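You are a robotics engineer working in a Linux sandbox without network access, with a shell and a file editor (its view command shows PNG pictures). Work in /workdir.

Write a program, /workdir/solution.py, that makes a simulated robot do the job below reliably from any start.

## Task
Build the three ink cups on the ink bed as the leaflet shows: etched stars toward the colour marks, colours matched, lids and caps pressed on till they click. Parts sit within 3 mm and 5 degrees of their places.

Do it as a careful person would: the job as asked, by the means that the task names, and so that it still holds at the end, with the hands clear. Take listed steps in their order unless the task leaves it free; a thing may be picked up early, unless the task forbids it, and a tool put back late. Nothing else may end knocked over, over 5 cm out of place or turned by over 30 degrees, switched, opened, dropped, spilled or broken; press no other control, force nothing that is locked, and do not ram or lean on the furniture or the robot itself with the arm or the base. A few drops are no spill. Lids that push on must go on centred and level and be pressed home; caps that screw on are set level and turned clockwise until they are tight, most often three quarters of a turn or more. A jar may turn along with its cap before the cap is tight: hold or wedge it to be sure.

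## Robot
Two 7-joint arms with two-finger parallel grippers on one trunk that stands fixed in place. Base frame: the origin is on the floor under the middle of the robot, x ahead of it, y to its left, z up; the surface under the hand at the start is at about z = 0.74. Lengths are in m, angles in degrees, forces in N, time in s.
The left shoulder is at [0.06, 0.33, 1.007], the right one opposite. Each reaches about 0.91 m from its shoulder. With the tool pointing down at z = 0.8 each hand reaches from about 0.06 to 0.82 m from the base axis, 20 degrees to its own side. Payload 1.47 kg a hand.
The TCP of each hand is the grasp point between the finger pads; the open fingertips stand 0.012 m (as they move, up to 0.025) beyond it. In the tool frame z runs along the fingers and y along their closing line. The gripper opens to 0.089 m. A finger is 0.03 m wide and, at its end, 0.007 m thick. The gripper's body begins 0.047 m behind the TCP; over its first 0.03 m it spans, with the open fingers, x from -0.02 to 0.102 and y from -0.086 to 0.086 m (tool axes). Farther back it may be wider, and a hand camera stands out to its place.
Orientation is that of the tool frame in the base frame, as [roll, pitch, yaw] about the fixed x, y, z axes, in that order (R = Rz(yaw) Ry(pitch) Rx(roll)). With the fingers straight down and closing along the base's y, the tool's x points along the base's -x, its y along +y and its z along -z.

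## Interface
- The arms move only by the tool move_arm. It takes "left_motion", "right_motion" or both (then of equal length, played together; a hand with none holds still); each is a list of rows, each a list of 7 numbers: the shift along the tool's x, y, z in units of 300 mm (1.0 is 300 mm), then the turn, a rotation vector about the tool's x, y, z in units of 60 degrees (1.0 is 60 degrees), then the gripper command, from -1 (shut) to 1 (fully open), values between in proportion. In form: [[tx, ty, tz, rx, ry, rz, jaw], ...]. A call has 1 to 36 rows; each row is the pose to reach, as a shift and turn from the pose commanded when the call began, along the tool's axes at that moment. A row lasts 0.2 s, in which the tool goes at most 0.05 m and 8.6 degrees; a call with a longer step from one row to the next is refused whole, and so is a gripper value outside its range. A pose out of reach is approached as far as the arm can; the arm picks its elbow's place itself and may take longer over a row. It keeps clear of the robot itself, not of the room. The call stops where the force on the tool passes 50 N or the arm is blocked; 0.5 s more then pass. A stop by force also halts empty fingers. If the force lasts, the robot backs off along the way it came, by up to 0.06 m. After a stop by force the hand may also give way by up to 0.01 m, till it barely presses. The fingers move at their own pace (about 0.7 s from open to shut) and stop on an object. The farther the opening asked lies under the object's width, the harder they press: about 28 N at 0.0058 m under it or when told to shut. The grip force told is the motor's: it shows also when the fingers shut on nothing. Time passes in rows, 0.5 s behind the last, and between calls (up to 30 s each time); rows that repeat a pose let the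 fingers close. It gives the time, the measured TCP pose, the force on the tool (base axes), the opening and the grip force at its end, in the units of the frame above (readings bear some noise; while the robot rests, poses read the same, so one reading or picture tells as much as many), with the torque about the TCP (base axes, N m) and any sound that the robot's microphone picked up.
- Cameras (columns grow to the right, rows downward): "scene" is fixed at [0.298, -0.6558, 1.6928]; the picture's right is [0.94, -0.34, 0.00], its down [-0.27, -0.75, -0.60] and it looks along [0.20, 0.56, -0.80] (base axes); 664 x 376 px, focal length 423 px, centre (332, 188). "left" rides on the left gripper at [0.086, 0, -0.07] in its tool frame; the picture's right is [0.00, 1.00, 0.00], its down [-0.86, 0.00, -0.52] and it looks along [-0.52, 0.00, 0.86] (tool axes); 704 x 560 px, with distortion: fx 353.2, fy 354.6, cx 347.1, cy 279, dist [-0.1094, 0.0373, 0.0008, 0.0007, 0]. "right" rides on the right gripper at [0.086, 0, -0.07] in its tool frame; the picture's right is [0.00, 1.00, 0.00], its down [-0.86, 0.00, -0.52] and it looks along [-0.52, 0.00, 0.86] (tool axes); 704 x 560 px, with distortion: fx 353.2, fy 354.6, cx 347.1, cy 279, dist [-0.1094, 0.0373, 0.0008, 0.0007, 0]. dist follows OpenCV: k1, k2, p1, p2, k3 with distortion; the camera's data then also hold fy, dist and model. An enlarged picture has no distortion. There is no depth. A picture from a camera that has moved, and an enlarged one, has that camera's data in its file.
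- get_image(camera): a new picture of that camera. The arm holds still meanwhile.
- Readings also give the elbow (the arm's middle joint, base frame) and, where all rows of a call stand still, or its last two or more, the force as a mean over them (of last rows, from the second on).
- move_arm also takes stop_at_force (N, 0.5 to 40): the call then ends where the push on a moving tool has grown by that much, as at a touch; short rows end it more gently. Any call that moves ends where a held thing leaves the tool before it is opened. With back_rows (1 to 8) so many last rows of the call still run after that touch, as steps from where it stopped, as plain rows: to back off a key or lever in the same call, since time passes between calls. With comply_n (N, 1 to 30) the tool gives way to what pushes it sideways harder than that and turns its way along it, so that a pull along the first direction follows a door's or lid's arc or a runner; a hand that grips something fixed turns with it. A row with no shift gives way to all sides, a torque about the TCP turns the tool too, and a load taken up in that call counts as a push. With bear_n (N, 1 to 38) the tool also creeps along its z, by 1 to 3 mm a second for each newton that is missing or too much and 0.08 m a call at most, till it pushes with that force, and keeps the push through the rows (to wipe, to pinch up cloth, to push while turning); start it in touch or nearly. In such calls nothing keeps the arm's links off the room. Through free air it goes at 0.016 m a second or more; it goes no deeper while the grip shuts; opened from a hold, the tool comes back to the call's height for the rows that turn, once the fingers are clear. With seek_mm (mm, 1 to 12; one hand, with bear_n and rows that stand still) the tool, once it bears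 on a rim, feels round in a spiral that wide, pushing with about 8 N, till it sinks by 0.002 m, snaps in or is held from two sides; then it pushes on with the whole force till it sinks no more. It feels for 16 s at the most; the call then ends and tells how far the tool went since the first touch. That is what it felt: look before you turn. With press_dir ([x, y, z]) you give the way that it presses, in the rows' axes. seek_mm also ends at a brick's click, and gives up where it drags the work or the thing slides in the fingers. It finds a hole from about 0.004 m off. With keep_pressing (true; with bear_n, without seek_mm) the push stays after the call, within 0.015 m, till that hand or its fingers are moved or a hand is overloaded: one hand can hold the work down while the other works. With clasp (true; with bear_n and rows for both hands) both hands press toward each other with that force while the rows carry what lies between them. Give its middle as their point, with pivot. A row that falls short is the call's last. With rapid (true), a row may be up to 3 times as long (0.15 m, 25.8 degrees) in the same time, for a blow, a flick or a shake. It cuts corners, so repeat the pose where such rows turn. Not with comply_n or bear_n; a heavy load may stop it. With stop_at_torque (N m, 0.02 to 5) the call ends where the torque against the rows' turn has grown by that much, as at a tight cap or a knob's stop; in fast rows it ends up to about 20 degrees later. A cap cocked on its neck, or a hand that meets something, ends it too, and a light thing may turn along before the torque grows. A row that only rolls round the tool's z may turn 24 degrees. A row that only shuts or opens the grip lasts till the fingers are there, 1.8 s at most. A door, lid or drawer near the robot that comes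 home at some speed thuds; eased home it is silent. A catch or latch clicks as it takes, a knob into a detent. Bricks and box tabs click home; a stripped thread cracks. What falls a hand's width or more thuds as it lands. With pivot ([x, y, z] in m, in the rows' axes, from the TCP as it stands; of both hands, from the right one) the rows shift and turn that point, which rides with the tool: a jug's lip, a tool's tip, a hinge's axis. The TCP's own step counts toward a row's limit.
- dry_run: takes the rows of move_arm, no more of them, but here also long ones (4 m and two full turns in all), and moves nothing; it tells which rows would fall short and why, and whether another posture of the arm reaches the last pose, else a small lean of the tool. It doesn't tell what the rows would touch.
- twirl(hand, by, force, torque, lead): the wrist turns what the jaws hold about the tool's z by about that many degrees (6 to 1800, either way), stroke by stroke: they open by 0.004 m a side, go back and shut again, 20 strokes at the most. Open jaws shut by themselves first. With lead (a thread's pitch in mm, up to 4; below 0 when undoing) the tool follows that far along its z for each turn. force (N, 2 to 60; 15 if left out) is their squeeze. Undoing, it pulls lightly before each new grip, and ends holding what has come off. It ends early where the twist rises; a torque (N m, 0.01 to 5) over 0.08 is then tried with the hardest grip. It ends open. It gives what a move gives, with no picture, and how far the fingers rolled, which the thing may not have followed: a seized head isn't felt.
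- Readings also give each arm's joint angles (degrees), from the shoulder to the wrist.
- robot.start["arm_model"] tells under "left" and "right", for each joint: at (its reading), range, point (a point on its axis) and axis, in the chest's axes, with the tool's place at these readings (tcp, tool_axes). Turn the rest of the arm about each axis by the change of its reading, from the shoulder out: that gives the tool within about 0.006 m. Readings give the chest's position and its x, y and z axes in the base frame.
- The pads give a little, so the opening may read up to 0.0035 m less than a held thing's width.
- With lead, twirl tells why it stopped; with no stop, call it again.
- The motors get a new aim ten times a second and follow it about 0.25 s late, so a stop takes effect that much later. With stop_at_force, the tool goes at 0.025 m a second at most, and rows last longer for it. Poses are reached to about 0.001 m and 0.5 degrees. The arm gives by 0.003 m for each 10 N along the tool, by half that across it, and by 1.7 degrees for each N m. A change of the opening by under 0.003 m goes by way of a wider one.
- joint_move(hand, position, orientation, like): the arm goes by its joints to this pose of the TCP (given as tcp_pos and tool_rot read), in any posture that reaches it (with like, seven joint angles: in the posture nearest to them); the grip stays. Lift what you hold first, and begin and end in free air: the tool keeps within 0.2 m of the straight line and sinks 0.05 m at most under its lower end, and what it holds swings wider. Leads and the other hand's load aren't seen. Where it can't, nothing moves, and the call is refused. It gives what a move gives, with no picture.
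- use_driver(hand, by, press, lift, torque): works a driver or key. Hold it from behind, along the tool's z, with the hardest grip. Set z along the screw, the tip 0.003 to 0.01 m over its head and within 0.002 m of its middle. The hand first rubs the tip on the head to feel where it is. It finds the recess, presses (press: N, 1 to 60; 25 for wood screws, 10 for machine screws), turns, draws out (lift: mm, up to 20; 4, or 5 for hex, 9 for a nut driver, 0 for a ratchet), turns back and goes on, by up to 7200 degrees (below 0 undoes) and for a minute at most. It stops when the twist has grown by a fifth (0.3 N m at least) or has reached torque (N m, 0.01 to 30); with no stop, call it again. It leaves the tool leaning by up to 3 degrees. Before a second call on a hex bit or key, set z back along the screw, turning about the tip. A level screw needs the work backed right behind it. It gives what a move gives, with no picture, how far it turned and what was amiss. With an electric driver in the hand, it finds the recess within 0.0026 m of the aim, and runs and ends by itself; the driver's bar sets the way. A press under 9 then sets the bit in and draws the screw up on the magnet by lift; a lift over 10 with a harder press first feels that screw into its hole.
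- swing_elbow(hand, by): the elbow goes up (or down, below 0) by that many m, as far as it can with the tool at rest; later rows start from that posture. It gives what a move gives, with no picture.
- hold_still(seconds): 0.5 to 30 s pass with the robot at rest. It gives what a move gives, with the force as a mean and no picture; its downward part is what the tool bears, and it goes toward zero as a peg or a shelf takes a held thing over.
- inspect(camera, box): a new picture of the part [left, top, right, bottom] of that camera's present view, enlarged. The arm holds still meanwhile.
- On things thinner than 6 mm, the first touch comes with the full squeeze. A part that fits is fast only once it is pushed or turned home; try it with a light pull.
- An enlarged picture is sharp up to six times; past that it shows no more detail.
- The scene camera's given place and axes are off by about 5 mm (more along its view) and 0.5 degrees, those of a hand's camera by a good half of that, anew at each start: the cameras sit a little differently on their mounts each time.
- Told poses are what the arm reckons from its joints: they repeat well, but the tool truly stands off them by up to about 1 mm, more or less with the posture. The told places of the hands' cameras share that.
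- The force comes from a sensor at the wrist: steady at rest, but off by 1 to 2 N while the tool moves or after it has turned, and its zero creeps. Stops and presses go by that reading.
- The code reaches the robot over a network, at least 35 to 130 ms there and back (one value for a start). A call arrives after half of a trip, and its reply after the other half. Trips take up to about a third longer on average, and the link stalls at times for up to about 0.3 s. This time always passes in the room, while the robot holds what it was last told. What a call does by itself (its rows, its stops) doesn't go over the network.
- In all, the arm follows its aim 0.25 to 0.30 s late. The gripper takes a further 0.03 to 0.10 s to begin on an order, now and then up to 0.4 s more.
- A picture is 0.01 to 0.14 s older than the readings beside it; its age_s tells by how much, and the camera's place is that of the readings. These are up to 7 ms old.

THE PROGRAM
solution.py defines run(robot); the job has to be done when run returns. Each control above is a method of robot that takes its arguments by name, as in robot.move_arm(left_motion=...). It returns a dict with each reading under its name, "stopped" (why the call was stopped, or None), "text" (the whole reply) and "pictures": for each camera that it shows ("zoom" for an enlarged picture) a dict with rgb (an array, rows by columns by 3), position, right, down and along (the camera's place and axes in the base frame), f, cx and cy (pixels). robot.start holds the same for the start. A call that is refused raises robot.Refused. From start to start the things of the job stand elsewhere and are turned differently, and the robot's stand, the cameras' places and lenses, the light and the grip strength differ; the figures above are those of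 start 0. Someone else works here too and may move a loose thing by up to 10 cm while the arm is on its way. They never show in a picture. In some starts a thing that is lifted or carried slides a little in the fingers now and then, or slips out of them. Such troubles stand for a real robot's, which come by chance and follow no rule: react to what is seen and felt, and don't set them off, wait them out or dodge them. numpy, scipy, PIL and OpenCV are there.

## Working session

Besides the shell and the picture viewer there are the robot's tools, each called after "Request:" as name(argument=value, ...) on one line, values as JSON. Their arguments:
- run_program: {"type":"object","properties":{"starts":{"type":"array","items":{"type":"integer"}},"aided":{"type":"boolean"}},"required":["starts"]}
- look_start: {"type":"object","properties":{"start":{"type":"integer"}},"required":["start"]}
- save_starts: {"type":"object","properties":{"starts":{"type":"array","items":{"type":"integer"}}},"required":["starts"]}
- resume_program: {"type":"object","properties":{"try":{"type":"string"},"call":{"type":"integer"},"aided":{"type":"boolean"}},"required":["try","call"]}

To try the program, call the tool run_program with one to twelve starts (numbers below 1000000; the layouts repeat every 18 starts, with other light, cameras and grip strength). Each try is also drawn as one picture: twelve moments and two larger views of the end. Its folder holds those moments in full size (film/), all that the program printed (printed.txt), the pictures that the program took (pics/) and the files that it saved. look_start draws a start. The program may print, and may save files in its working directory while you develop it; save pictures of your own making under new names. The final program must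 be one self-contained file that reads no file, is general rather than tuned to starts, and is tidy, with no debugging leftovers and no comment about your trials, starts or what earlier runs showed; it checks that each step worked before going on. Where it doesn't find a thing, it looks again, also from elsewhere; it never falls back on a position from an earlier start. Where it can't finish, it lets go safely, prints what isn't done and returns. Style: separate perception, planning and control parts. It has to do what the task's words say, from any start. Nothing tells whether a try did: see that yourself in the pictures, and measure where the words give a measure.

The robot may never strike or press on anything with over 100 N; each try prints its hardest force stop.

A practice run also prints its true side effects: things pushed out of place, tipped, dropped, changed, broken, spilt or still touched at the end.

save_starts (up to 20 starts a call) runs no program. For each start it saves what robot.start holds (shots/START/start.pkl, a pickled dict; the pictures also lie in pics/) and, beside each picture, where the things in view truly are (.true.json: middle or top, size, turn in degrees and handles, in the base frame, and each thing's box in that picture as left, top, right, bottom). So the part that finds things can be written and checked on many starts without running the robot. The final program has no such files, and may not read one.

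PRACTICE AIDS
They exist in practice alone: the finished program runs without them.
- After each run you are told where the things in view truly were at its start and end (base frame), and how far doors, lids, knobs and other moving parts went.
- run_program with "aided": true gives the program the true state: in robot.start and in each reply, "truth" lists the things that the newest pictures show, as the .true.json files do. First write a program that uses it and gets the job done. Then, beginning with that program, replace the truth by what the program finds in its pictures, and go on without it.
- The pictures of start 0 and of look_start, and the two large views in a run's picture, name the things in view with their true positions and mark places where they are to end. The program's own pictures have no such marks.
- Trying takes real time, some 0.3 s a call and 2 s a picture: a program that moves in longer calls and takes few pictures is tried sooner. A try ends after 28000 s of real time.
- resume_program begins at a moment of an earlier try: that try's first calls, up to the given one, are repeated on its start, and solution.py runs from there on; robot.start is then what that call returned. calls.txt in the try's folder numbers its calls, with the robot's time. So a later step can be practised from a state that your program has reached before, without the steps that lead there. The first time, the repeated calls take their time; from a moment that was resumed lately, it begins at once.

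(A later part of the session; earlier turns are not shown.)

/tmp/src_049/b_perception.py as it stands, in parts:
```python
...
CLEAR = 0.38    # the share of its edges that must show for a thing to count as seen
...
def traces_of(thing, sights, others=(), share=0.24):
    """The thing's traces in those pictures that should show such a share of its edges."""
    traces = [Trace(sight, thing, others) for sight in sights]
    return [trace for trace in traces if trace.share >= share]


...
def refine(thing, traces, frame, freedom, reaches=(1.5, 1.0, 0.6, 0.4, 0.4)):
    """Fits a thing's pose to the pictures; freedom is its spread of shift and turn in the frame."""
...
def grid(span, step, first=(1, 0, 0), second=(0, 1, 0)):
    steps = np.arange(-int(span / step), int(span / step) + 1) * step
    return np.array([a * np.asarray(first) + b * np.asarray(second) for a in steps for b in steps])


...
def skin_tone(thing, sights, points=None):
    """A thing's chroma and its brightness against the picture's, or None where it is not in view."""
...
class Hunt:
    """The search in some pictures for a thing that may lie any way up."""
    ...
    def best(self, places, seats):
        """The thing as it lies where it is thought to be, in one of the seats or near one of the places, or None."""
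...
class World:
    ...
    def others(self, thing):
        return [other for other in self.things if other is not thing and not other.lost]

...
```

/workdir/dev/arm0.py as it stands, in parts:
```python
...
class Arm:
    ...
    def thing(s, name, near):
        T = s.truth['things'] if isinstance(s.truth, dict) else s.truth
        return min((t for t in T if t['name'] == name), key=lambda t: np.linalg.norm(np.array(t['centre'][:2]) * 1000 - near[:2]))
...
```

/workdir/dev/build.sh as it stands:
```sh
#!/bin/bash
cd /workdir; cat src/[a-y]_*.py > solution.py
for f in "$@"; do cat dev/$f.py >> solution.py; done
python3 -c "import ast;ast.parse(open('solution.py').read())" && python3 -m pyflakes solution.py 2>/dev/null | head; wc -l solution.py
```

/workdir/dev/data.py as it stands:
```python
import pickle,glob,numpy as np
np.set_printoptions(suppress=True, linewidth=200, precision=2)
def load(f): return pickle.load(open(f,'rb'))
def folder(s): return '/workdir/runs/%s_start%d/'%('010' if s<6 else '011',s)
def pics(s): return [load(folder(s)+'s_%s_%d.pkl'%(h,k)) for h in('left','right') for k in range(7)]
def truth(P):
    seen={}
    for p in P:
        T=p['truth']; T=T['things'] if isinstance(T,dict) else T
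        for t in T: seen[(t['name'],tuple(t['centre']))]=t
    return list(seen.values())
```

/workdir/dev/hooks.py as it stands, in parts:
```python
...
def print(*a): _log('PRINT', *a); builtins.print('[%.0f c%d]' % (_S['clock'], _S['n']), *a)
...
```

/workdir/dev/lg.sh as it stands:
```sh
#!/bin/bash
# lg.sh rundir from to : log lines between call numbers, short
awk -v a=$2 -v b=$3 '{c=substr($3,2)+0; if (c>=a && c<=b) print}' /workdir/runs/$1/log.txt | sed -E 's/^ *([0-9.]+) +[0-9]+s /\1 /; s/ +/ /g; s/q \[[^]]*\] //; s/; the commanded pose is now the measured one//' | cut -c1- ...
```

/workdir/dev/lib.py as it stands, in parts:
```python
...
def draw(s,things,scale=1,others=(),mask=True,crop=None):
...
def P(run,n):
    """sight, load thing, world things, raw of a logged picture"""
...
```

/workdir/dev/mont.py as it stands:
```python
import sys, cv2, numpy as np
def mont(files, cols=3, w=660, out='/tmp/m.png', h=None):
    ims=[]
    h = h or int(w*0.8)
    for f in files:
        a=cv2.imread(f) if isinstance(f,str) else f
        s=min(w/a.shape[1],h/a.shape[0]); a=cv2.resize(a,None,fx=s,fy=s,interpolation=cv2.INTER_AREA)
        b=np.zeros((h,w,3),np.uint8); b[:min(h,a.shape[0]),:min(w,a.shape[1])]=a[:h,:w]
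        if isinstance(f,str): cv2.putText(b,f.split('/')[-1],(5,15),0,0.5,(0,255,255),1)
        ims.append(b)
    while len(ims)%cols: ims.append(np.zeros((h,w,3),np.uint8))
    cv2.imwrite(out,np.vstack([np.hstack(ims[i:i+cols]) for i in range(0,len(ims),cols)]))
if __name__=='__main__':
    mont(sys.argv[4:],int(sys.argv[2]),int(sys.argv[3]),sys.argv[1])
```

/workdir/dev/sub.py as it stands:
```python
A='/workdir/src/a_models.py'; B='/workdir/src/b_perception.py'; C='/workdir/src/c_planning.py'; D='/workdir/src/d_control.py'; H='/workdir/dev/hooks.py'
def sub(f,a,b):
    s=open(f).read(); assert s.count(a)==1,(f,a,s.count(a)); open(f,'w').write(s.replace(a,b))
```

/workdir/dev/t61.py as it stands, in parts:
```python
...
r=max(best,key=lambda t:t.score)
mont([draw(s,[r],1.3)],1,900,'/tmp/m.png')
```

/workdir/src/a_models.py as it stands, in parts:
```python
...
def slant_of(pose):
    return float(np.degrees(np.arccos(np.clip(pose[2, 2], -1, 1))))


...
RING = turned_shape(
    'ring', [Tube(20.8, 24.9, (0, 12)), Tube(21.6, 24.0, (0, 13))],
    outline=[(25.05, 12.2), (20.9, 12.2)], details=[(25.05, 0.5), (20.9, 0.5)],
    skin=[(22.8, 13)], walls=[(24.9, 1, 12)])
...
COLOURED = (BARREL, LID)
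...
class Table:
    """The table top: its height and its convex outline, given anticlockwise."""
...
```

```bash
cd /workdir; sed -n 288,312p src/b_perception.py; sed -n 412,558p src/b_perception.py; sed -n 742,767p src/b_perception.py; grep -n "^CLEAR\|^FAINT\|CLEAR," src/b_perception.py | head -3
```

```text
def skin_tone(thing, sights, points=None):
    """A thing's chroma and its brightness against the picture's, or None where it is not in view."""
    if points is None:
        points = thing.shape.skin if slant_of(thing.pose) < 20 else thing.shape.surface
    points, tones = carried(thing.pose, points), []
    for sight in sights:
        seen = sight.shows(points)
        if seen.mean() > 0.4:
            chroma, brightness = sight.chroma(points[seen])
            tones.append(np.r_[chroma, brightness / sight.eye.brightness])
    return np.median(tones, 0) if tones else None


def looks_right(thing, sights):
    """Whether a thing's colour suits its kind; notes that colour."""
    tone = skin_tone(thing, sights)
    if tone is None or thing.shape is BED:
        return tone is not None
    thing.colour = colour_name(tone[:2])
    darkest, brightest = {CAP: (0, 1.0), RING: (1.15, 9), LEAFLET: (1.15, 9)}.get(thing.shape, (0, 9))
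    return (thing.colour is not None) == (thing.shape in COLOURED) and darkest < tone[2] < brightest




def unexplained(sight, things):
    """A picture without the edges that these things account for."""
    rest = copy(sight)
    rest.field = sight.field.copy()
    for thing in things:
        for trace in traces_of(thing, [sight], things, share=0.01):
            _, pixels, normals, scale = trace.lay(thing.pose)
            along = normals[:, ::-1] * [1, -1] * 3.0 / scale[:, None]
            strokes = np.rint(np.stack([pixels - along, pixels + along], 1)).astype(np.int32)
            cv2.polylines(rest.field, strokes, False, (0, 0), 4)
    return rest


def blurred(sight):
    soft = copy(sight)
    soft.field = 1.6 * cv2.GaussianBlur(sight.field, (0, 0), 1.8)
    return soft


class Relief:
    """The heights of the table and of the things on it."""
    CELL = 3.0

    def __init__(self, table, things):
        self.corner = table.outline.min(0) - 400
        self.heights = np.full(((np.ptp(table.outline, axis=0) + 800) / self.CELL).astype(int), table.z, np.float32)
        for thing in things:
            low, high = self.cells(thing.corners.min(0)), self.cells(thing.corners.max(0)) + 1
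            x, y = (self.corner[k] + self.CELL * np.arange(low[k], high[k]) for k in range(2))
            z = np.arange(table.z, min(thing.corners[:, 2].max(), table.z + 150) + 1, 1.5)
            inside = thing.distance(np.stack(np.meshgrid(x, y, z, indexing='ij'), -1)) < 0.8
            window = np.s_[low[0]:high[0], low[1]:high[1]]
            self.heights[window] = np.maximum(self.heights[window], (inside * z).max(-1))

    def cells(self, points):
        return np.rint((points[..., :2] - self.corner) / self.CELL).astype(int)

    def landings(self, points, shifts):
        """By how much a thing with these points must be raised, at each level shift, to lie on top."""
        stride = np.array([self.heights.shape[1], 1])
        points = points[np.argsort(points[:, 2])]
        cells, first = np.unique(self.cells(points) @ stride, return_index=True)
        under = self.heights.take(np.rint(shifts[:, :2] / self.CELL).astype(int) @ stride[:, None] + cells, mode='clip')
        return (under - points[first, 2].astype(np.float32)).max(1)


def attitudes(thing, askew):
    """The axes that a fallen thing may have: lying on the table, or askew on something else."""
    shape = thing.shape
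    if shape.is_round:
        tilts = range(0, 91 if shape is RING else 181, 12) if askew else REST_TILTS[shape]
        angles = [(yaw, tilt, 0) for tilt in tilts
                  for yaw in np.linspace(0, 360, 1 + int(shape.radius * 1.2 * np.sin(np.radians(tilt))), False)]
    else:
        step = 400 / shape.radius
        yaws = yaw_of(thing.pose) + step * (np.arange(-7, 8) if askew else np.arange(-90 // step, 90 // step + 1))
        length, width = np.ptp(shape.corners, axis=0)[:2]
        tilts = product(*(np.arange(-2, 3) * min(1100 / size, 15) for size in (length, width))) if askew else [(0, 0)]
        angles = [(yaw, *tilt) for tilt in tilts for yaw in yaws]
    return Rotation.from_euler('ZYX', angles, degrees=True).as_matrix()


class Hunt:
    """The search in some pictures for a thing that may lie any way up."""
    TILE = 60.0

    def __init__(self, thing, sights, table, others, unseen, bar):
        self.thing, self.table, self.others, self.whole_sights = thing, table, others, sights
        self.unseen = unseen            # things that may lie hidden under it
        self.bar = bar                  # the share of its edges that must show
        self.sights = [unexplained(sight, others) for sight in sights]
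        self.soft = [blurred(sight) for sight in self.sights]

    @cached_property
    def relief(self):
        return Relief(self.table, self.others + self.unseen)

    def leads(self, place, askew):
        """For each attitude the best place near this one, as a merit and a pose."""
        shape, level = self.thing.shape, grid(self.TILE, Relief.CELL)
        place = np.r_[place[:2], self.table.z]
        sights = [sight for sight in self.soft if sight.shows(place + level[::25]).mean() > 0.3]
        sights = sorted(sights, key=lambda sight: np.linalg.norm(sight.camera[:3, 3] - place))[:3]
        for axes in attitudes(self.thing, askew) if sights else []:
            pose, shifts = pose_of(place) @ shape.resting(axes), level
            if askew:
                rise = self.relief.landings(carried(pose, shape.surface), level)
                near = cv2.dilate(rise.reshape(int(len(rise) ** 0.5), -1), None).ravel() > 1.5
                shifts = (level + rise[:, None] * UP)[near & (rise < 110)]
            traces = traces_of(Thing(shape, pose), sights, share=0.1) if len(shifts) else []
            if traces:
                merits = sum(trace.overlap(pose, shifts) - 0.15 * len(trace.edges) for trace in traces)
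                yield merits.max(), pose_of(shifts[merits.argmax()]) @ pose

    def verdict(self, pose, sights):
        """The thing fitted from this pose, and its merit: how far the edges that show outweigh those that do not."""
        thing = replace(self.thing, pose=pose, lost=False)
        spin = 0.001 if thing.shape.is_round else 12
        for reaches, hiding in (((3.5, 2.5, 1.7, 1.2), []), ((1.2, 1.0, 0.8), self.others)):
            traces = traces_of(thing, sights, hiding, share=0.35)
            if not traces:
                return 0.0, thing
            refine(thing, traces, thing.pose @ pose_of(thing.shape.height / 2 * UP), (6, 6, 6, 12, 12, spin), reaches)
        counts, views = [len(trace.edges) for trace in traces], [replace(thing) for _ in traces]
        for view, trace in zip(views, traces):
            refine(view, [trace], thing.pose, (0.3, 0.3, 0.3, 0.001, 0.001, 0.001), (0.8, 0.5, 0.4))
        thing.score = np.average([view.score for view in views], weights=counts)
        merit = (thing.score - self.bar) * sum(counts) - 0.12 * len(thing.shape.edges)
        return merit * self.is_possible(thing), thing

    def is_possible(self, thing):
        """Whether it rests on something, has the right colour and shows edges that no known thing accounts for."""
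        if thing.shape is PLATE and slant_of(thing.pose) > 90:      # too flat and heavy to turn over in a fall
            return False
        points = carried(thing.pose, thing.shape.surface)
        below = min([points[:, 2].min() - self.table.z] + [other.distance(points).min() for other in self.others])
        rests = below < 4 or any(other.distance(points).min() < 4 for other in self.unseen)
        known = any(other.shape is thing.shape and np.linalg.norm(other.middle - thing.middle) < 8
                    for other in self.others)
        own = [trace.match(thing.pose, 0.5)[3] for trace in traces_of(thing, self.sights, self.others)]
        return (below > -4 and rests and not known and bool(own) and np.hstack(own).mean() > 0.11
                and looks_right(thing, self.sights) and thing.colour == self.thing.colour)

    def verdicts(self, places, askew):
        """Those on the best leads near the places, and on the best of these when turned over."""
        leads = sorted((lead for place in places for lead in self.leads(place, askew)), key=lambda lead: -lead[0])
        tried = []
        for _, pose in leads:
            if len(tried) < 30 and sum(gap(pose, other) < self.thing.shape.radius + 10 for other in tried) < 8:
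                tried.append(pose)
        verdicts = [self.verdict(pose, self.sights) for pose in tried]
        best = [thing for _, thing in sorted(verdicts, key=lambda verdict: -verdict[0])[:3]]
        return verdicts + [self.verdict(thing.reversed(axis), self.sights) for thing in best for axis in np.eye(3)]

    def best(self, places, seats):
        """The thing as it lies where it is thought to be, in one of the seats or near one of the places, or None."""
        verdicts = [self.verdict(pose, self.whole_sights) for pose in [self.thing.pose] + seats]
        for askew in (False, True):
            verdicts += self.verdicts(places, askew)
            merit, thing = max(verdicts, key=lambda verdict: verdict[0])
            if merit > 0 and thing.score > SURE:
                break
        return thing if merit > 0 else None


        return [self.seat_of(step) @ upright(0, 0, rise, yaw)
                for step in steps for rise in (0, step.catch) for yaw in ([0] if shape.is_round else [0, 180])]

    def find(self, thing, sights, places, bar=CLEAR):
        """Searches pictures for a lost part near some places; it may lie any way up, and on or under other things."""
        others, unseen = self.others(thing), [other for other in self.lost() if other is not thing]
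        found = Hunt(thing, sights, self.table, others, unseen, bar).best(places, self.open_seats(thing.shape))
        if found is None:
            if any(not other.built and other.distance_from(thing) < 8 for other in others):
                thing.lost = False
                self.stayed.add(thing)
            return
        moved, agreement = np.linalg.norm(found.middle - thing.middle), found.pose[:3, 2] @ thing.pose[:3, 2]
        if found.shape is RING and slant_of(found.pose) > 90 or found.shape is CAP and moved < 20 and agreement < -0.7:
            found.pose = found.reversed()       # their ends look alike
        rest = replace(found, pose=found.at_rest(self.table.z))
        if np.linalg.norm(rest.corners - found.corners, axis=1).max() < np.clip(found.shape.radius / 10, 3.5, 6):
            found = rest
        if moved < 3:
            self.stayed.add(thing)
        thing.pose, thing.score, thing.lost, thing.fallen = found.pose, found.score, False, True

    def is_astray(self, thing):
        """Whether a loose part does not stand upright on the table."""
        return thing.pose[2, 3] > self.table.z + 3 or slant_of(thing.pose) > 3
7:CLEAR = 0.38    # the share of its edges that must show for a thing to count as seen
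9:FAINT = 0.24    # and for the last search, when no other has found it
287:    return seen.score > min(CLEAR, 0.75 * thing.score)
```

```bash
cd /workdir/dev; grep -E "picture|FIND" ../runs/050_start26/log.txt | awk '{c=substr($3,2)+0; if (c>=128) printf "%s:%s%s ", $3,$4,$5}'; echo; grep -E "picture|FIND" ../runs/050_start23/log.txt | awk '{c=substr($3,2)+0; if (c>=124 && c<=176) printf "%s:%s%s ", $3,$4,$5}'; ls t4*.py t5*.py t3*.py; grep -l "Hunt" t*.py
```

```text
c134:picture35 c136:picture36 c138:picture37 c138:FINDring c140:picture38 c142:picture39 c144:picture40 c146:picture41 c146:FINDring c150:picture42 c152:picture43 c154:picture44 c156:picture45 c158:picture46 c160:picture47 c164:picture48 c166:picture49 c168:picture50 c170:picture51 c172:picture52 c174:picture53 c174:FINDring c176:picture54 c178:picture55 c180:picture56 c180:FINDring c182:picture57 c184:picture58 c186:picture59 c186:FINDring 
c124:picture34 c130:picture35 c132:picture36 c134:picture37 c134:FINDring c136:picture38 c138:picture39 c140:picture40 c142:picture41 c142:FINDring c144:picture42 c146:picture43 c148:picture44 c150:picture45 c152:picture46 c154:picture47 c158:picture48 c160:picture49 c162:picture50 c164:picture51 c166:picture52 c168:picture53 c168:FINDring c172:picture54 c174:picture55 c176:picture56 c176:FINDring t3.py
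t30.py
t31.py
t32.py
t33.py
t34.py
t35.py
t36.py
t37.py
t38.py
t39.py
t4.py
t40.py
t41.py
t42.py
t43.py
t44.py
t45.py
t46.py
t47.py
t48.py
t49.py
t5.py
t50.py
t51.py
t52.py
t53.py
t54.py
t55.py
t56.py
t23.py
t25.py
t26.py
t32.py
t33.py
t34.py
t36.py
t37.py
t38.py
t47.py
t48.py
```

```bash
cd /workdir/dev; cat > t65.py <<'EOF'
from lib import *
ims=[]
for run,ns,pose in (('050_start26',(35,36,37,38,39,40,41,54,55,56),None),):
    s,load,things,d=P(run,54); ring=[t for t in things if t.shape is RING and slant_of(t.pose)>45][0]
    print(np.round(ring.pose,2))
    for n in ns:
        s,load,things,d=P(run,n); others=[t for t in things if not t.lost]
        t=replace(ring); tr=traces_of(t,[s],others,0.01)
        if not tr: print(n,'none'); continue
        refine(t,tr,t.pose,(0.5,0.5,0.5,0.3,0.3,0.001),(0.8,0.5,0.4))
        print(n,round(tr[0].share,2),len(tr[0].edges),round(t.score,2),skin_tone(t,[s]))
        ims.append(draw(s,[t],3,others,crop=60))
mont(ims,5,380,'/tmp/m.png')
EOF
OMP_NUM_THREADS=1 python3 t65.py
```

```text
[[ -0.     0.84   0.54 473.54]
 [  0.    -0.54   0.84  49.9 ]
 [  1.     0.     0.   764.45]
 [  0.     0.     0.     1.  ]]
35 1.0 103 0.67 [ 0.08 -0.09  0.87]
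36 1.0 76 0.57 [ 0.09 -0.1   0.96]
37 1.0 53 0.52 [ 0.1  -0.1   1.21]
38 1.0 72 0.54 [ 0.1  -0.1   1.06]
39 1.0 98 0.63 [ 0.09 -0.1   0.89]
40 1.0 79 0.69 [ 0.07 -0.09  0.97]
41 1.0 80 0.56 [ 0.1  -0.11  1.13]
54 1.0 95 0.73 [ 0.09 -0.09  0.91]
55 1.0 76 0.59 [ 0.09 -0.09  0.93]
56 1.0 68 0.51 [ 0.09 -0.1   1.18]
```

View /tmp/m.png

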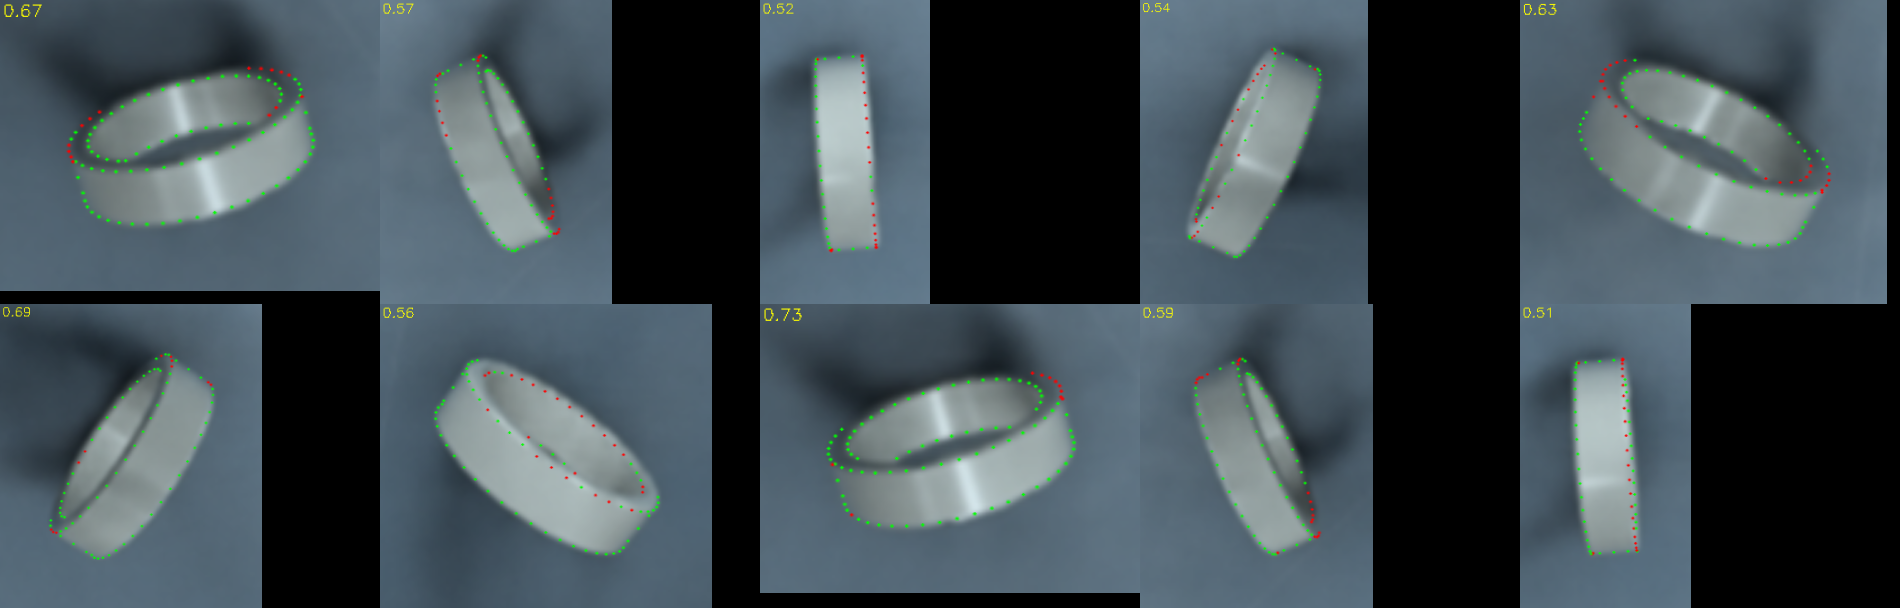

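```bash
cd /workdir/dev; cat > e73.py <<'EOF'
from sub import *
sub(B,'''    return (thing.colour is not None) == (thing.shape in COLOURED) and darkest < tone[2] < brightest
''','''    if 20 < slant_of(thing.pose) < 160:     # flanks get less light than tops
        darkest *= 0.55
    return (thing.colour is not None) == (thing.shape in COLOURED) and darkest < tone[2] < brightest
''')
EOF
PYTHONPATH=. python3 e73.py; cat > t66.py <<'EOF'
from lib import *
from multiprocessing import Pool
def job(a):
    run,ns=a
    Q=[P(run,n) for n in ns]; sights=[q[0] for q in Q]; things=Q[-1][2]; d=Q[-1][3]
    lost=[t for t in things if t.lost][0]; others=[t for t in things if not t.lost]
    table=Table(others[0].pose[2,3]-16,np.array([[250,-800],[1100,-800],[1100,800],[250,800.]]))
    t0=time.time(); f=Hunt(lost,sights,table,others,[],CLEAR).best(lost.middle+grid(120,120),[])
    return run,ns,f and (np.round(f.middle),round(slant_of(f.pose)),round(f.score,2)),round(time.time()-t0)
if __name__=='__main__':
    for r in Pool(2).imap(job,[('050_start26',(35,36,37)),('050_start26',(38,39,40,41)),('050_start23',(35,36,37)),('050_start23',(38,39,40,41))]): print(r)
EOF
OMP_NUM_THREADS=1 python3 t66.py; ./lg.sh 050_start20 330 392 200 | grep -vE "picture|seen|PLAN" | cut -c1-170
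```

```text
('050_start26', (35, 36, 37), (array([477.,  55., 764.]), 90, np.float64(0.63)), 6)
('050_start26', (38, 39, 40, 41), (array([477.,  55., 764.]), 90, np.float64(0.58)), 6)
('050_start23', (35, 36, 37), (array([637., 422., 764.]), 90, np.float64(0.51)), 11)
('050_start23', (38, 39, 40, 41), (array([637., 422., 765.]), 90, np.float64(0.54)), 12)
717.4 c330 FIND core from [ 520.3 -420.9 757.3] at [ 519.8 -420.8 757.3] slant 78 score 0.53 20s [([521, -420, 758], 78), ([557, -131, 767], 0), ([651, -336, 767], 0)]
717.4 c330 ENDTEST core 10
717.4 c330 take core [ 542.5 -407.4 751.6] right cost 8.9 pick [ 525. -421.6 776.3 -59.3 -40. -12. ] put [ 508. -415. 771.9 -11.1 10. -12. ] REST slant 78 -> 78 w54
741.3 c331 r 16 [ 350.3 -428.7 1000.6 -0. 10.1 -0.1] dev [0.3 0.4 0.6] w88.7 F [ 0. -0.1 -0.2] e1140 dt23.9 
745.1 c332 SWING r True [ 350. -429.1 1000. 0. 10. 0. ] dev [ 0.5 -0.1 0.3 -0.1 0. 0.1] [-131 70 135 145 -46 87 24] dt3.8 
747.3 c333 SWING r True [ 525. -421.6 940. -59.3 -15. 0. ] dev [-0.1 0.4 -0.4 0. -0.1 0.2] [-22 -42 0 149 4 64 -23] dt2.2 
749.2 c334 r 4 [ 524.6 -421.6 861.4 -59.2 -15. 0. ] dev [-0.3 0. 0.2] w66.1 F [ 0.3 -0.2 -0.1] e1274 dt1.9 
751.4 c336 r 7 [ 533.8 -417.1 822.2 -59.3 -39.9 -12. ] dev [ 0.2 -0.3 -0.3] w66.1 F [ 0.4 -0.2 -0.2] e1186 dt2.2 
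755.2 c337 r 16 {'stop_at_force': 4.0} [ 525. -421.8 776.3 -59.3 -39.9 -12. ] dev [-0.2 0.1 0. ] w66.1 F [0.1 0.1 0.1] e1173 dt3.8 
757.0 c338 r 1 [ 525.2 -421.7 776.4 -59.3 -39.9 -11.9] dev [0. 0.2 0.1] w54.0 F [ 0. -0.1 0. ] e1173 dt1.8 
761.1 c339 r 16 [ 508.2 -414.4 787.6 -11.1 10.3 -11.9] dev [0.1 0.7 1.7] w4.0 F [-0.6 -0.4 3.5] e1283 dt4.1 SLIP core [([0.533, -0.416, 0.758], 78), ([0.557, -0.131, 0.76
761.1 c339 PRINT Trying again: the core slipped out of the fingers.
762.6 c340 r 4 [ 508.6 -413.2 872.4 -11.2 10.3 -11.9] dev [ 0.4 1.1 -0.2] w4.0 F [-0.5 -0.2 -1.3] e1300 dt1.5 
764.2 c341 r 5 [ 537.1 -426.6 921.2 -11.2 10. -0.2] dev [ 0. -0.4 0. ] w88.7 F [-0.5 -0.1 0.1] e1300 dt1.6 
767.6 c343 r 13 [ 526.3 -406.9 921.4 68.4 10.1 0.1] dev [ 0. -0.5 0.2] w88.7 F [-0.2 0.2 0.1] e1297 dt3.4 
772.9 c345 r 22 [ 519.3 -440. 921.4 -91.2 9.9 0.2] dev [-0.1 0.3 0.2] w88.7 F [-0.4 0.2 0.1] e1298 dt5.3 
772.9 c346 FIND core from [ 519.9 -422.8 771.8] at [ 529.1 -420.6 757.3] slant 78 score 0.57 5s [([530, -419, 758], 78), ([557, -131, 767], 0), ([651, -336, 767], 0)]
772.9 c346 take core [ 532.9 -394.5 751.6] right cost 6.7 pick [ 524.1 -455.1 774.9 -98.3 -18. 0. ] put [ 515. -411.9 803.7 -60. 60. 0. ] REST slant 78 -> 0 w12
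781.3 c347 r 8 [ 524.2 -454.8 860. -98.1 -15.1 -0.3] dev [0.2 0.3 0.1] w23.6 F [-0.2 0. 0. ] e1282 dt8.4 
782.9 c349 r 4 [ 524.3 -455.7 819.8 -98.4 -17.9 0.2] dev [ 0.4 -0.1 -0.3] w23.6 F [0. 0.2 0.1] e1271 dt1.6 
786.6 c350 r 15 {'stop_at_force': 4.0} [ 523.8 -455.5 775. -98.4 -17.9 0.2] dev [-0.1 0.1 -0.1] w23.6 F [-0.1 0. 0. ] e1257 dt3.7 
787.6 c351 r 1 [ 523.8 -455.5 775.2 -98.4 -17.9 0.2] dev [-0.1 0.1 0.1] w12.1 F [0.1 0.1 0.3] e1257 dt1.0 
792.4 c352 r 18 [ 515. -411.5 817.5 -60.2 59.9 -0.1] dev [-0. 0.4 -0.2] w11.5 F [-1. -0.3 -1.3] e1278 dt4.8 err [ 0.2 -0.2 1.7] tilt 0
792.4 c353 held core False 0.00 [ 0. -0. -0. 0. 0. 0.]
792.4 c353 held core False 0.00 [ 0. -0. -0. 0. 0. 0.]
792.4 c353 held core False 0.00 [ -0. 0. 0. -0. -60. 0.]
792.4 c353 held core False 0.06 [-2. -0. -3. -0. 60. -0.]
794.0 c354 r 4 [ 515.2 -412. 815.7 -60.3 59.9 -0.1] dev [ 0.2 -0.2 0.1] w11.5 F [-0.8 -0.2 -1.2] e1277 dt1.6 err [-0.2 0.2 1.9] tilt 0
795.7 c355 r 6 {'stop_at_force': 4.0} [ 515.3 -412.1 806.5 -60.2 59.9 0. ] dev [ 0.3 -0.3 6.9] w11.5 F [ 0.1 -0.1 -0.2] e1273 dt1.7 STOP err [-0. 0.3 1.7] tilt 0
796.8 c356 r 1 [ 515.3 -412.1 806.5 -60.2 59.9 0. ] dev [ 0.3 -0.3 -0. ] w23.9 F [ 0. 0. -0.1] e1273 dt1.1 
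796.8 c356 take core [ 556.6 -131.5 738.9] right cost 3.0 pick [ 556.6 -131.5 806.3 23.7 0. 0. ] put [669.5 -12.6 840.3 29. -0. 0. ] the core of the left cup slant 0 -> 0
799.8 c357 r 4 [ 514.2 -412.5 891.3 -60.2 59.9 0. ] dev [-1.1 -0.4 -0.2] w23.9 F [-0.1 -0.1 -0.1] e1299 dt3.0 
804.5 c358 r 20 [ 556.8 -131.2 891.5 23.6 -0.1 0.1] dev [0.2 0.3 0.1] w23.9 F [ 0.3 -0.3 -0.3] e1272 dt4.7 
806.1 c360 r 4 [ 556.2 -132.1 830. 23.5 -0.1 0.1] dev [ 0.1 -0.1 -0. ] w23.9 F [ 0.6 -0.1 -0.4] e1259 dt1.6 
808.4 c361 r 8 {'stop_at_force': 4.0} [ 556.3 -132.1 806.4 23.5 -0.1 0.1] dev [ 0.2 -0.1 -0.1] w23.9 F [0. 0.2 0.2] e1252 dt2.3 
809.6 c362 r 1 [ 556.2 -132.1 806.1 24. -0.1 0.1] dev [ 0.1 -0.1 -0.4] w12.1 F [-0.1 0.3 0.2] e1252 dt1.2 
813.8 c363 r 14 [668.7 -12.3 925.5 28.9 0.1 -0.2] dev [-0.9 0.3 0.2] w12.1 F [ 0.1 0. -1.2] e1152 dt4.2 err [-1.3 0.2 -1.4] tilt 1
813.8 c364 held core True 0.56 [ 0.7 -0.3 0.6 0.1 -0.1 -0. ]
813.8 c364 seat [-1.2 2.3 -0. -0. -0. 0.1]
813.8 c364 insert [667.9 -10.7 840.5 29. 0.1 -0.1]
815.7 c365 r 5 [668. -10.4 891.9 28.9 0.2 -0.2] dev [ 0.1 0.3 -0.5] w12.1 F [-0.1 -0.2 -1.1] e1152 dt1.9 err [-0.3 0.3 -1.6] tilt 1
819.3 c366 r 15 {'stop_at_force': 4.0} [667.9 -10.8 848.8 28.9 0.1 -0.2] dev [-0. -0.1 -0.6] w12.1 F [ 0. 0. -1.4] e1146 dt3.6 err [-0.2 0.9 -1.7] tilt 1
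821.0 c367 r 5 {'stop_at_force': 4.0} [668.2 -10.3 839.8 28.9 0.2 -0.3] dev [0.3 0.4 2.4] w12.1 F [0.2 0.4 2.2] e1144 dt1.7 err [-0.5 1.6 -1.7] tilt 0
821.0 c367 INSERTED core True off [ 0.3 0.4 -0.6 -0.1 0.1 -0.2] lean 0 (-0.6, -0.6) dt 7.2
822.0 c368 r 1 [668.1 -10.5 839. 28.9 0.2 -0.2] dev [0.2 0.2 1.6] w23.9 F [-0.2 0. 2.7] e1144 dt1.0 
823.6 c369 r 4 [668.2 -10.6 924.8 28.9 0.3 -0.3] dev [ 0.1 -0.1 0.8] w23.9 F [ 0. 0.1 -0.1] e1152 dt1.6 
823.6 c370 SITS core True [-1.1 1.4 0.8 -0.2 0.5 0. ] score 0.86 2.0
823.6 c370 take core [ 651.1 -336.8 738.9] right cost 2.9 pick [ 651.1 -336.8 806.3 -1. -0. -0. ] put [ 669.6 -100.6 840.3 19. -0. 0. ] the core of the middle cup slant 0
827.4 c371 r 11 [ 651.8 -337.1 890.6 -1. -0.1 -0.2] dev [ 0.7 -0.3 -0.8] w23.9 F [ 0. 0. -0.1] e1241 dt3.8 
829.0 c373 r 4 [ 650.3 -336.1 830.1 -0.9 -0. 0.1] dev [ 0.3 0.6 -0.1] w23.9 F [0.2 0. 0. ] e1227 dt1.6 
831.2 c374 r 8 {'stop_at_force': 4.0} [ 650.4 -337. 806.8 -0.9 -0. 0.1] dev [ 0.4 -0.3 0.1] w23.9 F [-0.1 -0.1 0. ] e1220 dt2.2 
832.5 c375 r 1 [ 650.3 -336.8 806.8 -0.9 0. 0.2] dev [ 0.3 -0.1 0.1] w12.1 F [0. 0.4 0.1] e1220 dt1.3 
836.9 c376 r 16 [ 667.9 -106.8 896.6 18.5 -0.2 -0.1] dev [ -1.7 -6.2 -28.8] w0.0 F [-0.5 0.3 0.3] e1200 dt4.4 STOP ['stopped in row 15 (right hand): the held thing left t
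836.9 c376 PRINT Trying again: the core slipped out of the fingers.
838.3 c377 r 4 [ 668. -107.8 982.7 18.4 -0.1 -0.1] dev [ 0.1 -1. 1.1] w0.0 F [-0.1 0. 0. ] e1205 dt1.4 
839.8 c378 r 4 [ 682.3 -143.3 1005.3 16.6 10. 0.2] dev [-0. -0.5 -0.3] w88.7 F [-0.1 0.2 -0.1] e1243 dt1.5 
843.2 c380 r 13 [ 663.9 -130.7 1005.7 96.6 10. -0.3] dev [ 0.5 -0.4 0.1] w88.7 F [0. 0.5 0. ] e1226 dt3.4 
848.6 c382 r 23 [ 673.9 -164.2 1005.9 -63.3 10.1 0.2] dev [ 0.5 -0.6 0.3] w88.7 F [-0.2 0.3 0. ] e1224 dt5.4 
848.6 c383 FIND core from [ 665.5 -147.8 856.3] at [ 670.1 -188. 801.7] slant 3 score 0.77 5s [([520, -421, 767], 0), ([669, -11, 801], 0), ([670, -187, 801], 0)]
848.6 c383 SITS core False [ 1.5 -0.1 1.8 -1.5 -2.2 0. ] score 0.77 1.0
848.6 c383 take core [ 671.1 -188.6 774.7] right cost 2.4 pick [ 668.5 -186.9 842. -33.3 2.6 0. ] put [ 480. -220.6 806.3 10. -0. 0. ] REST slant 3 -> 0 w12
857.4 c384 r 8 [ 668.9 -186.6 926.9 -33.1 2.4 -0. ] dev [ 0.4 0.3 -0.1] w23.6 F [-0.2 0.1 -0.1] e1229 dt8.8 
859.0 c386 r 4 [ 668.4 -187.9 866.9 -33.1 2.4 -0. ] dev [-0.2 -0.6 -0.1] w23.6 F [0.1 0. 0. ] e1219 dt1.6 
861.5 c387 r 9 {'stop_at_force': 4.0} [ 668.8 -186.6 842.1 -33.1 2.4 -0. ] dev [ 0.2 0.7 -0.4] w23.6 F [-0.1 0. 0.2] e1212 dt2.5 
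862.5 c388 r 1 [ 668.6 -186.4 842. -33.1 2.8 -0.1] dev [-0. 0.9 -0.5] w12.1 F [-0.1 0.4 0.1] e1212 dt1.0 
866.9 c389 r 15 [ 479.9 -219.6 818.9 9.7 0.3 0. ] dev [-0.1 1. -0.9] w0.0 F [ 0. 0. -0.1] e1291 dt4.4 STOP ['stopped in row 15 (right hand): the held thing left the tool'
866.9 c389 PRINT Trying again: the core slipped out of the fingers.
868.7 c390 r 6 [ 533.8 -210.3 938.4 14.5 10.2 0. ] dev [ 0.5 -0.5 0.4] w88.7 F [ 0. 0.1 -0.1] e1301 dt1.8 
871.9 c392 r 12 [ 514.8 -196.4 937.6 94.2 10.1 0.1] dev [-0.2 0.2 -0.4] w88.7 F [-0.2 0.3 0. ] e1298 dt3.2 
```

```bash
cd /workdir; awk 'length>120' src/*.py; dev/build.sh; rm -rf /tmp/src_051; cp -r src /tmp/src_051; grep -n "open(\|pickle\|truth\|practice\|_log" solution.py; sed -n 1,30p solution.py
```

```text
2416 solution.py
"""Builds the three ink cups on the ink bed, in the order of the leaflet.

The file has four parts: models of the things, the steps and the hand, perception,
planning and control. Lengths are in mm and angles in degrees throughout.
A thing's pose is a 4 x 4 matrix. A hand's pose is a "stance":
[x, y, z, azimuth, lean, roll], where the azimuth is the side on which the
hand's camera stands and a positive lean tips the fingers toward that side.
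"""
from contextlib import suppress
from copy import copy
from dataclasses import dataclass, replace
from functools import cached_property, lru_cache
from itertools import product

import cv2
import numpy as np
from scipy.spatial import ConvexHull
from scipy.spatial.transform import Rotation

# ============================================================================
# Geometry
# ============================================================================

UP = np.array([0.0, 0.0, 1.0])


def pose_of(place=(0, 0, 0), axes=np.eye(3)):
    pose = np.eye(4)
    pose[:3, :3], pose[:3, 3] = axes, place
    return pose
```

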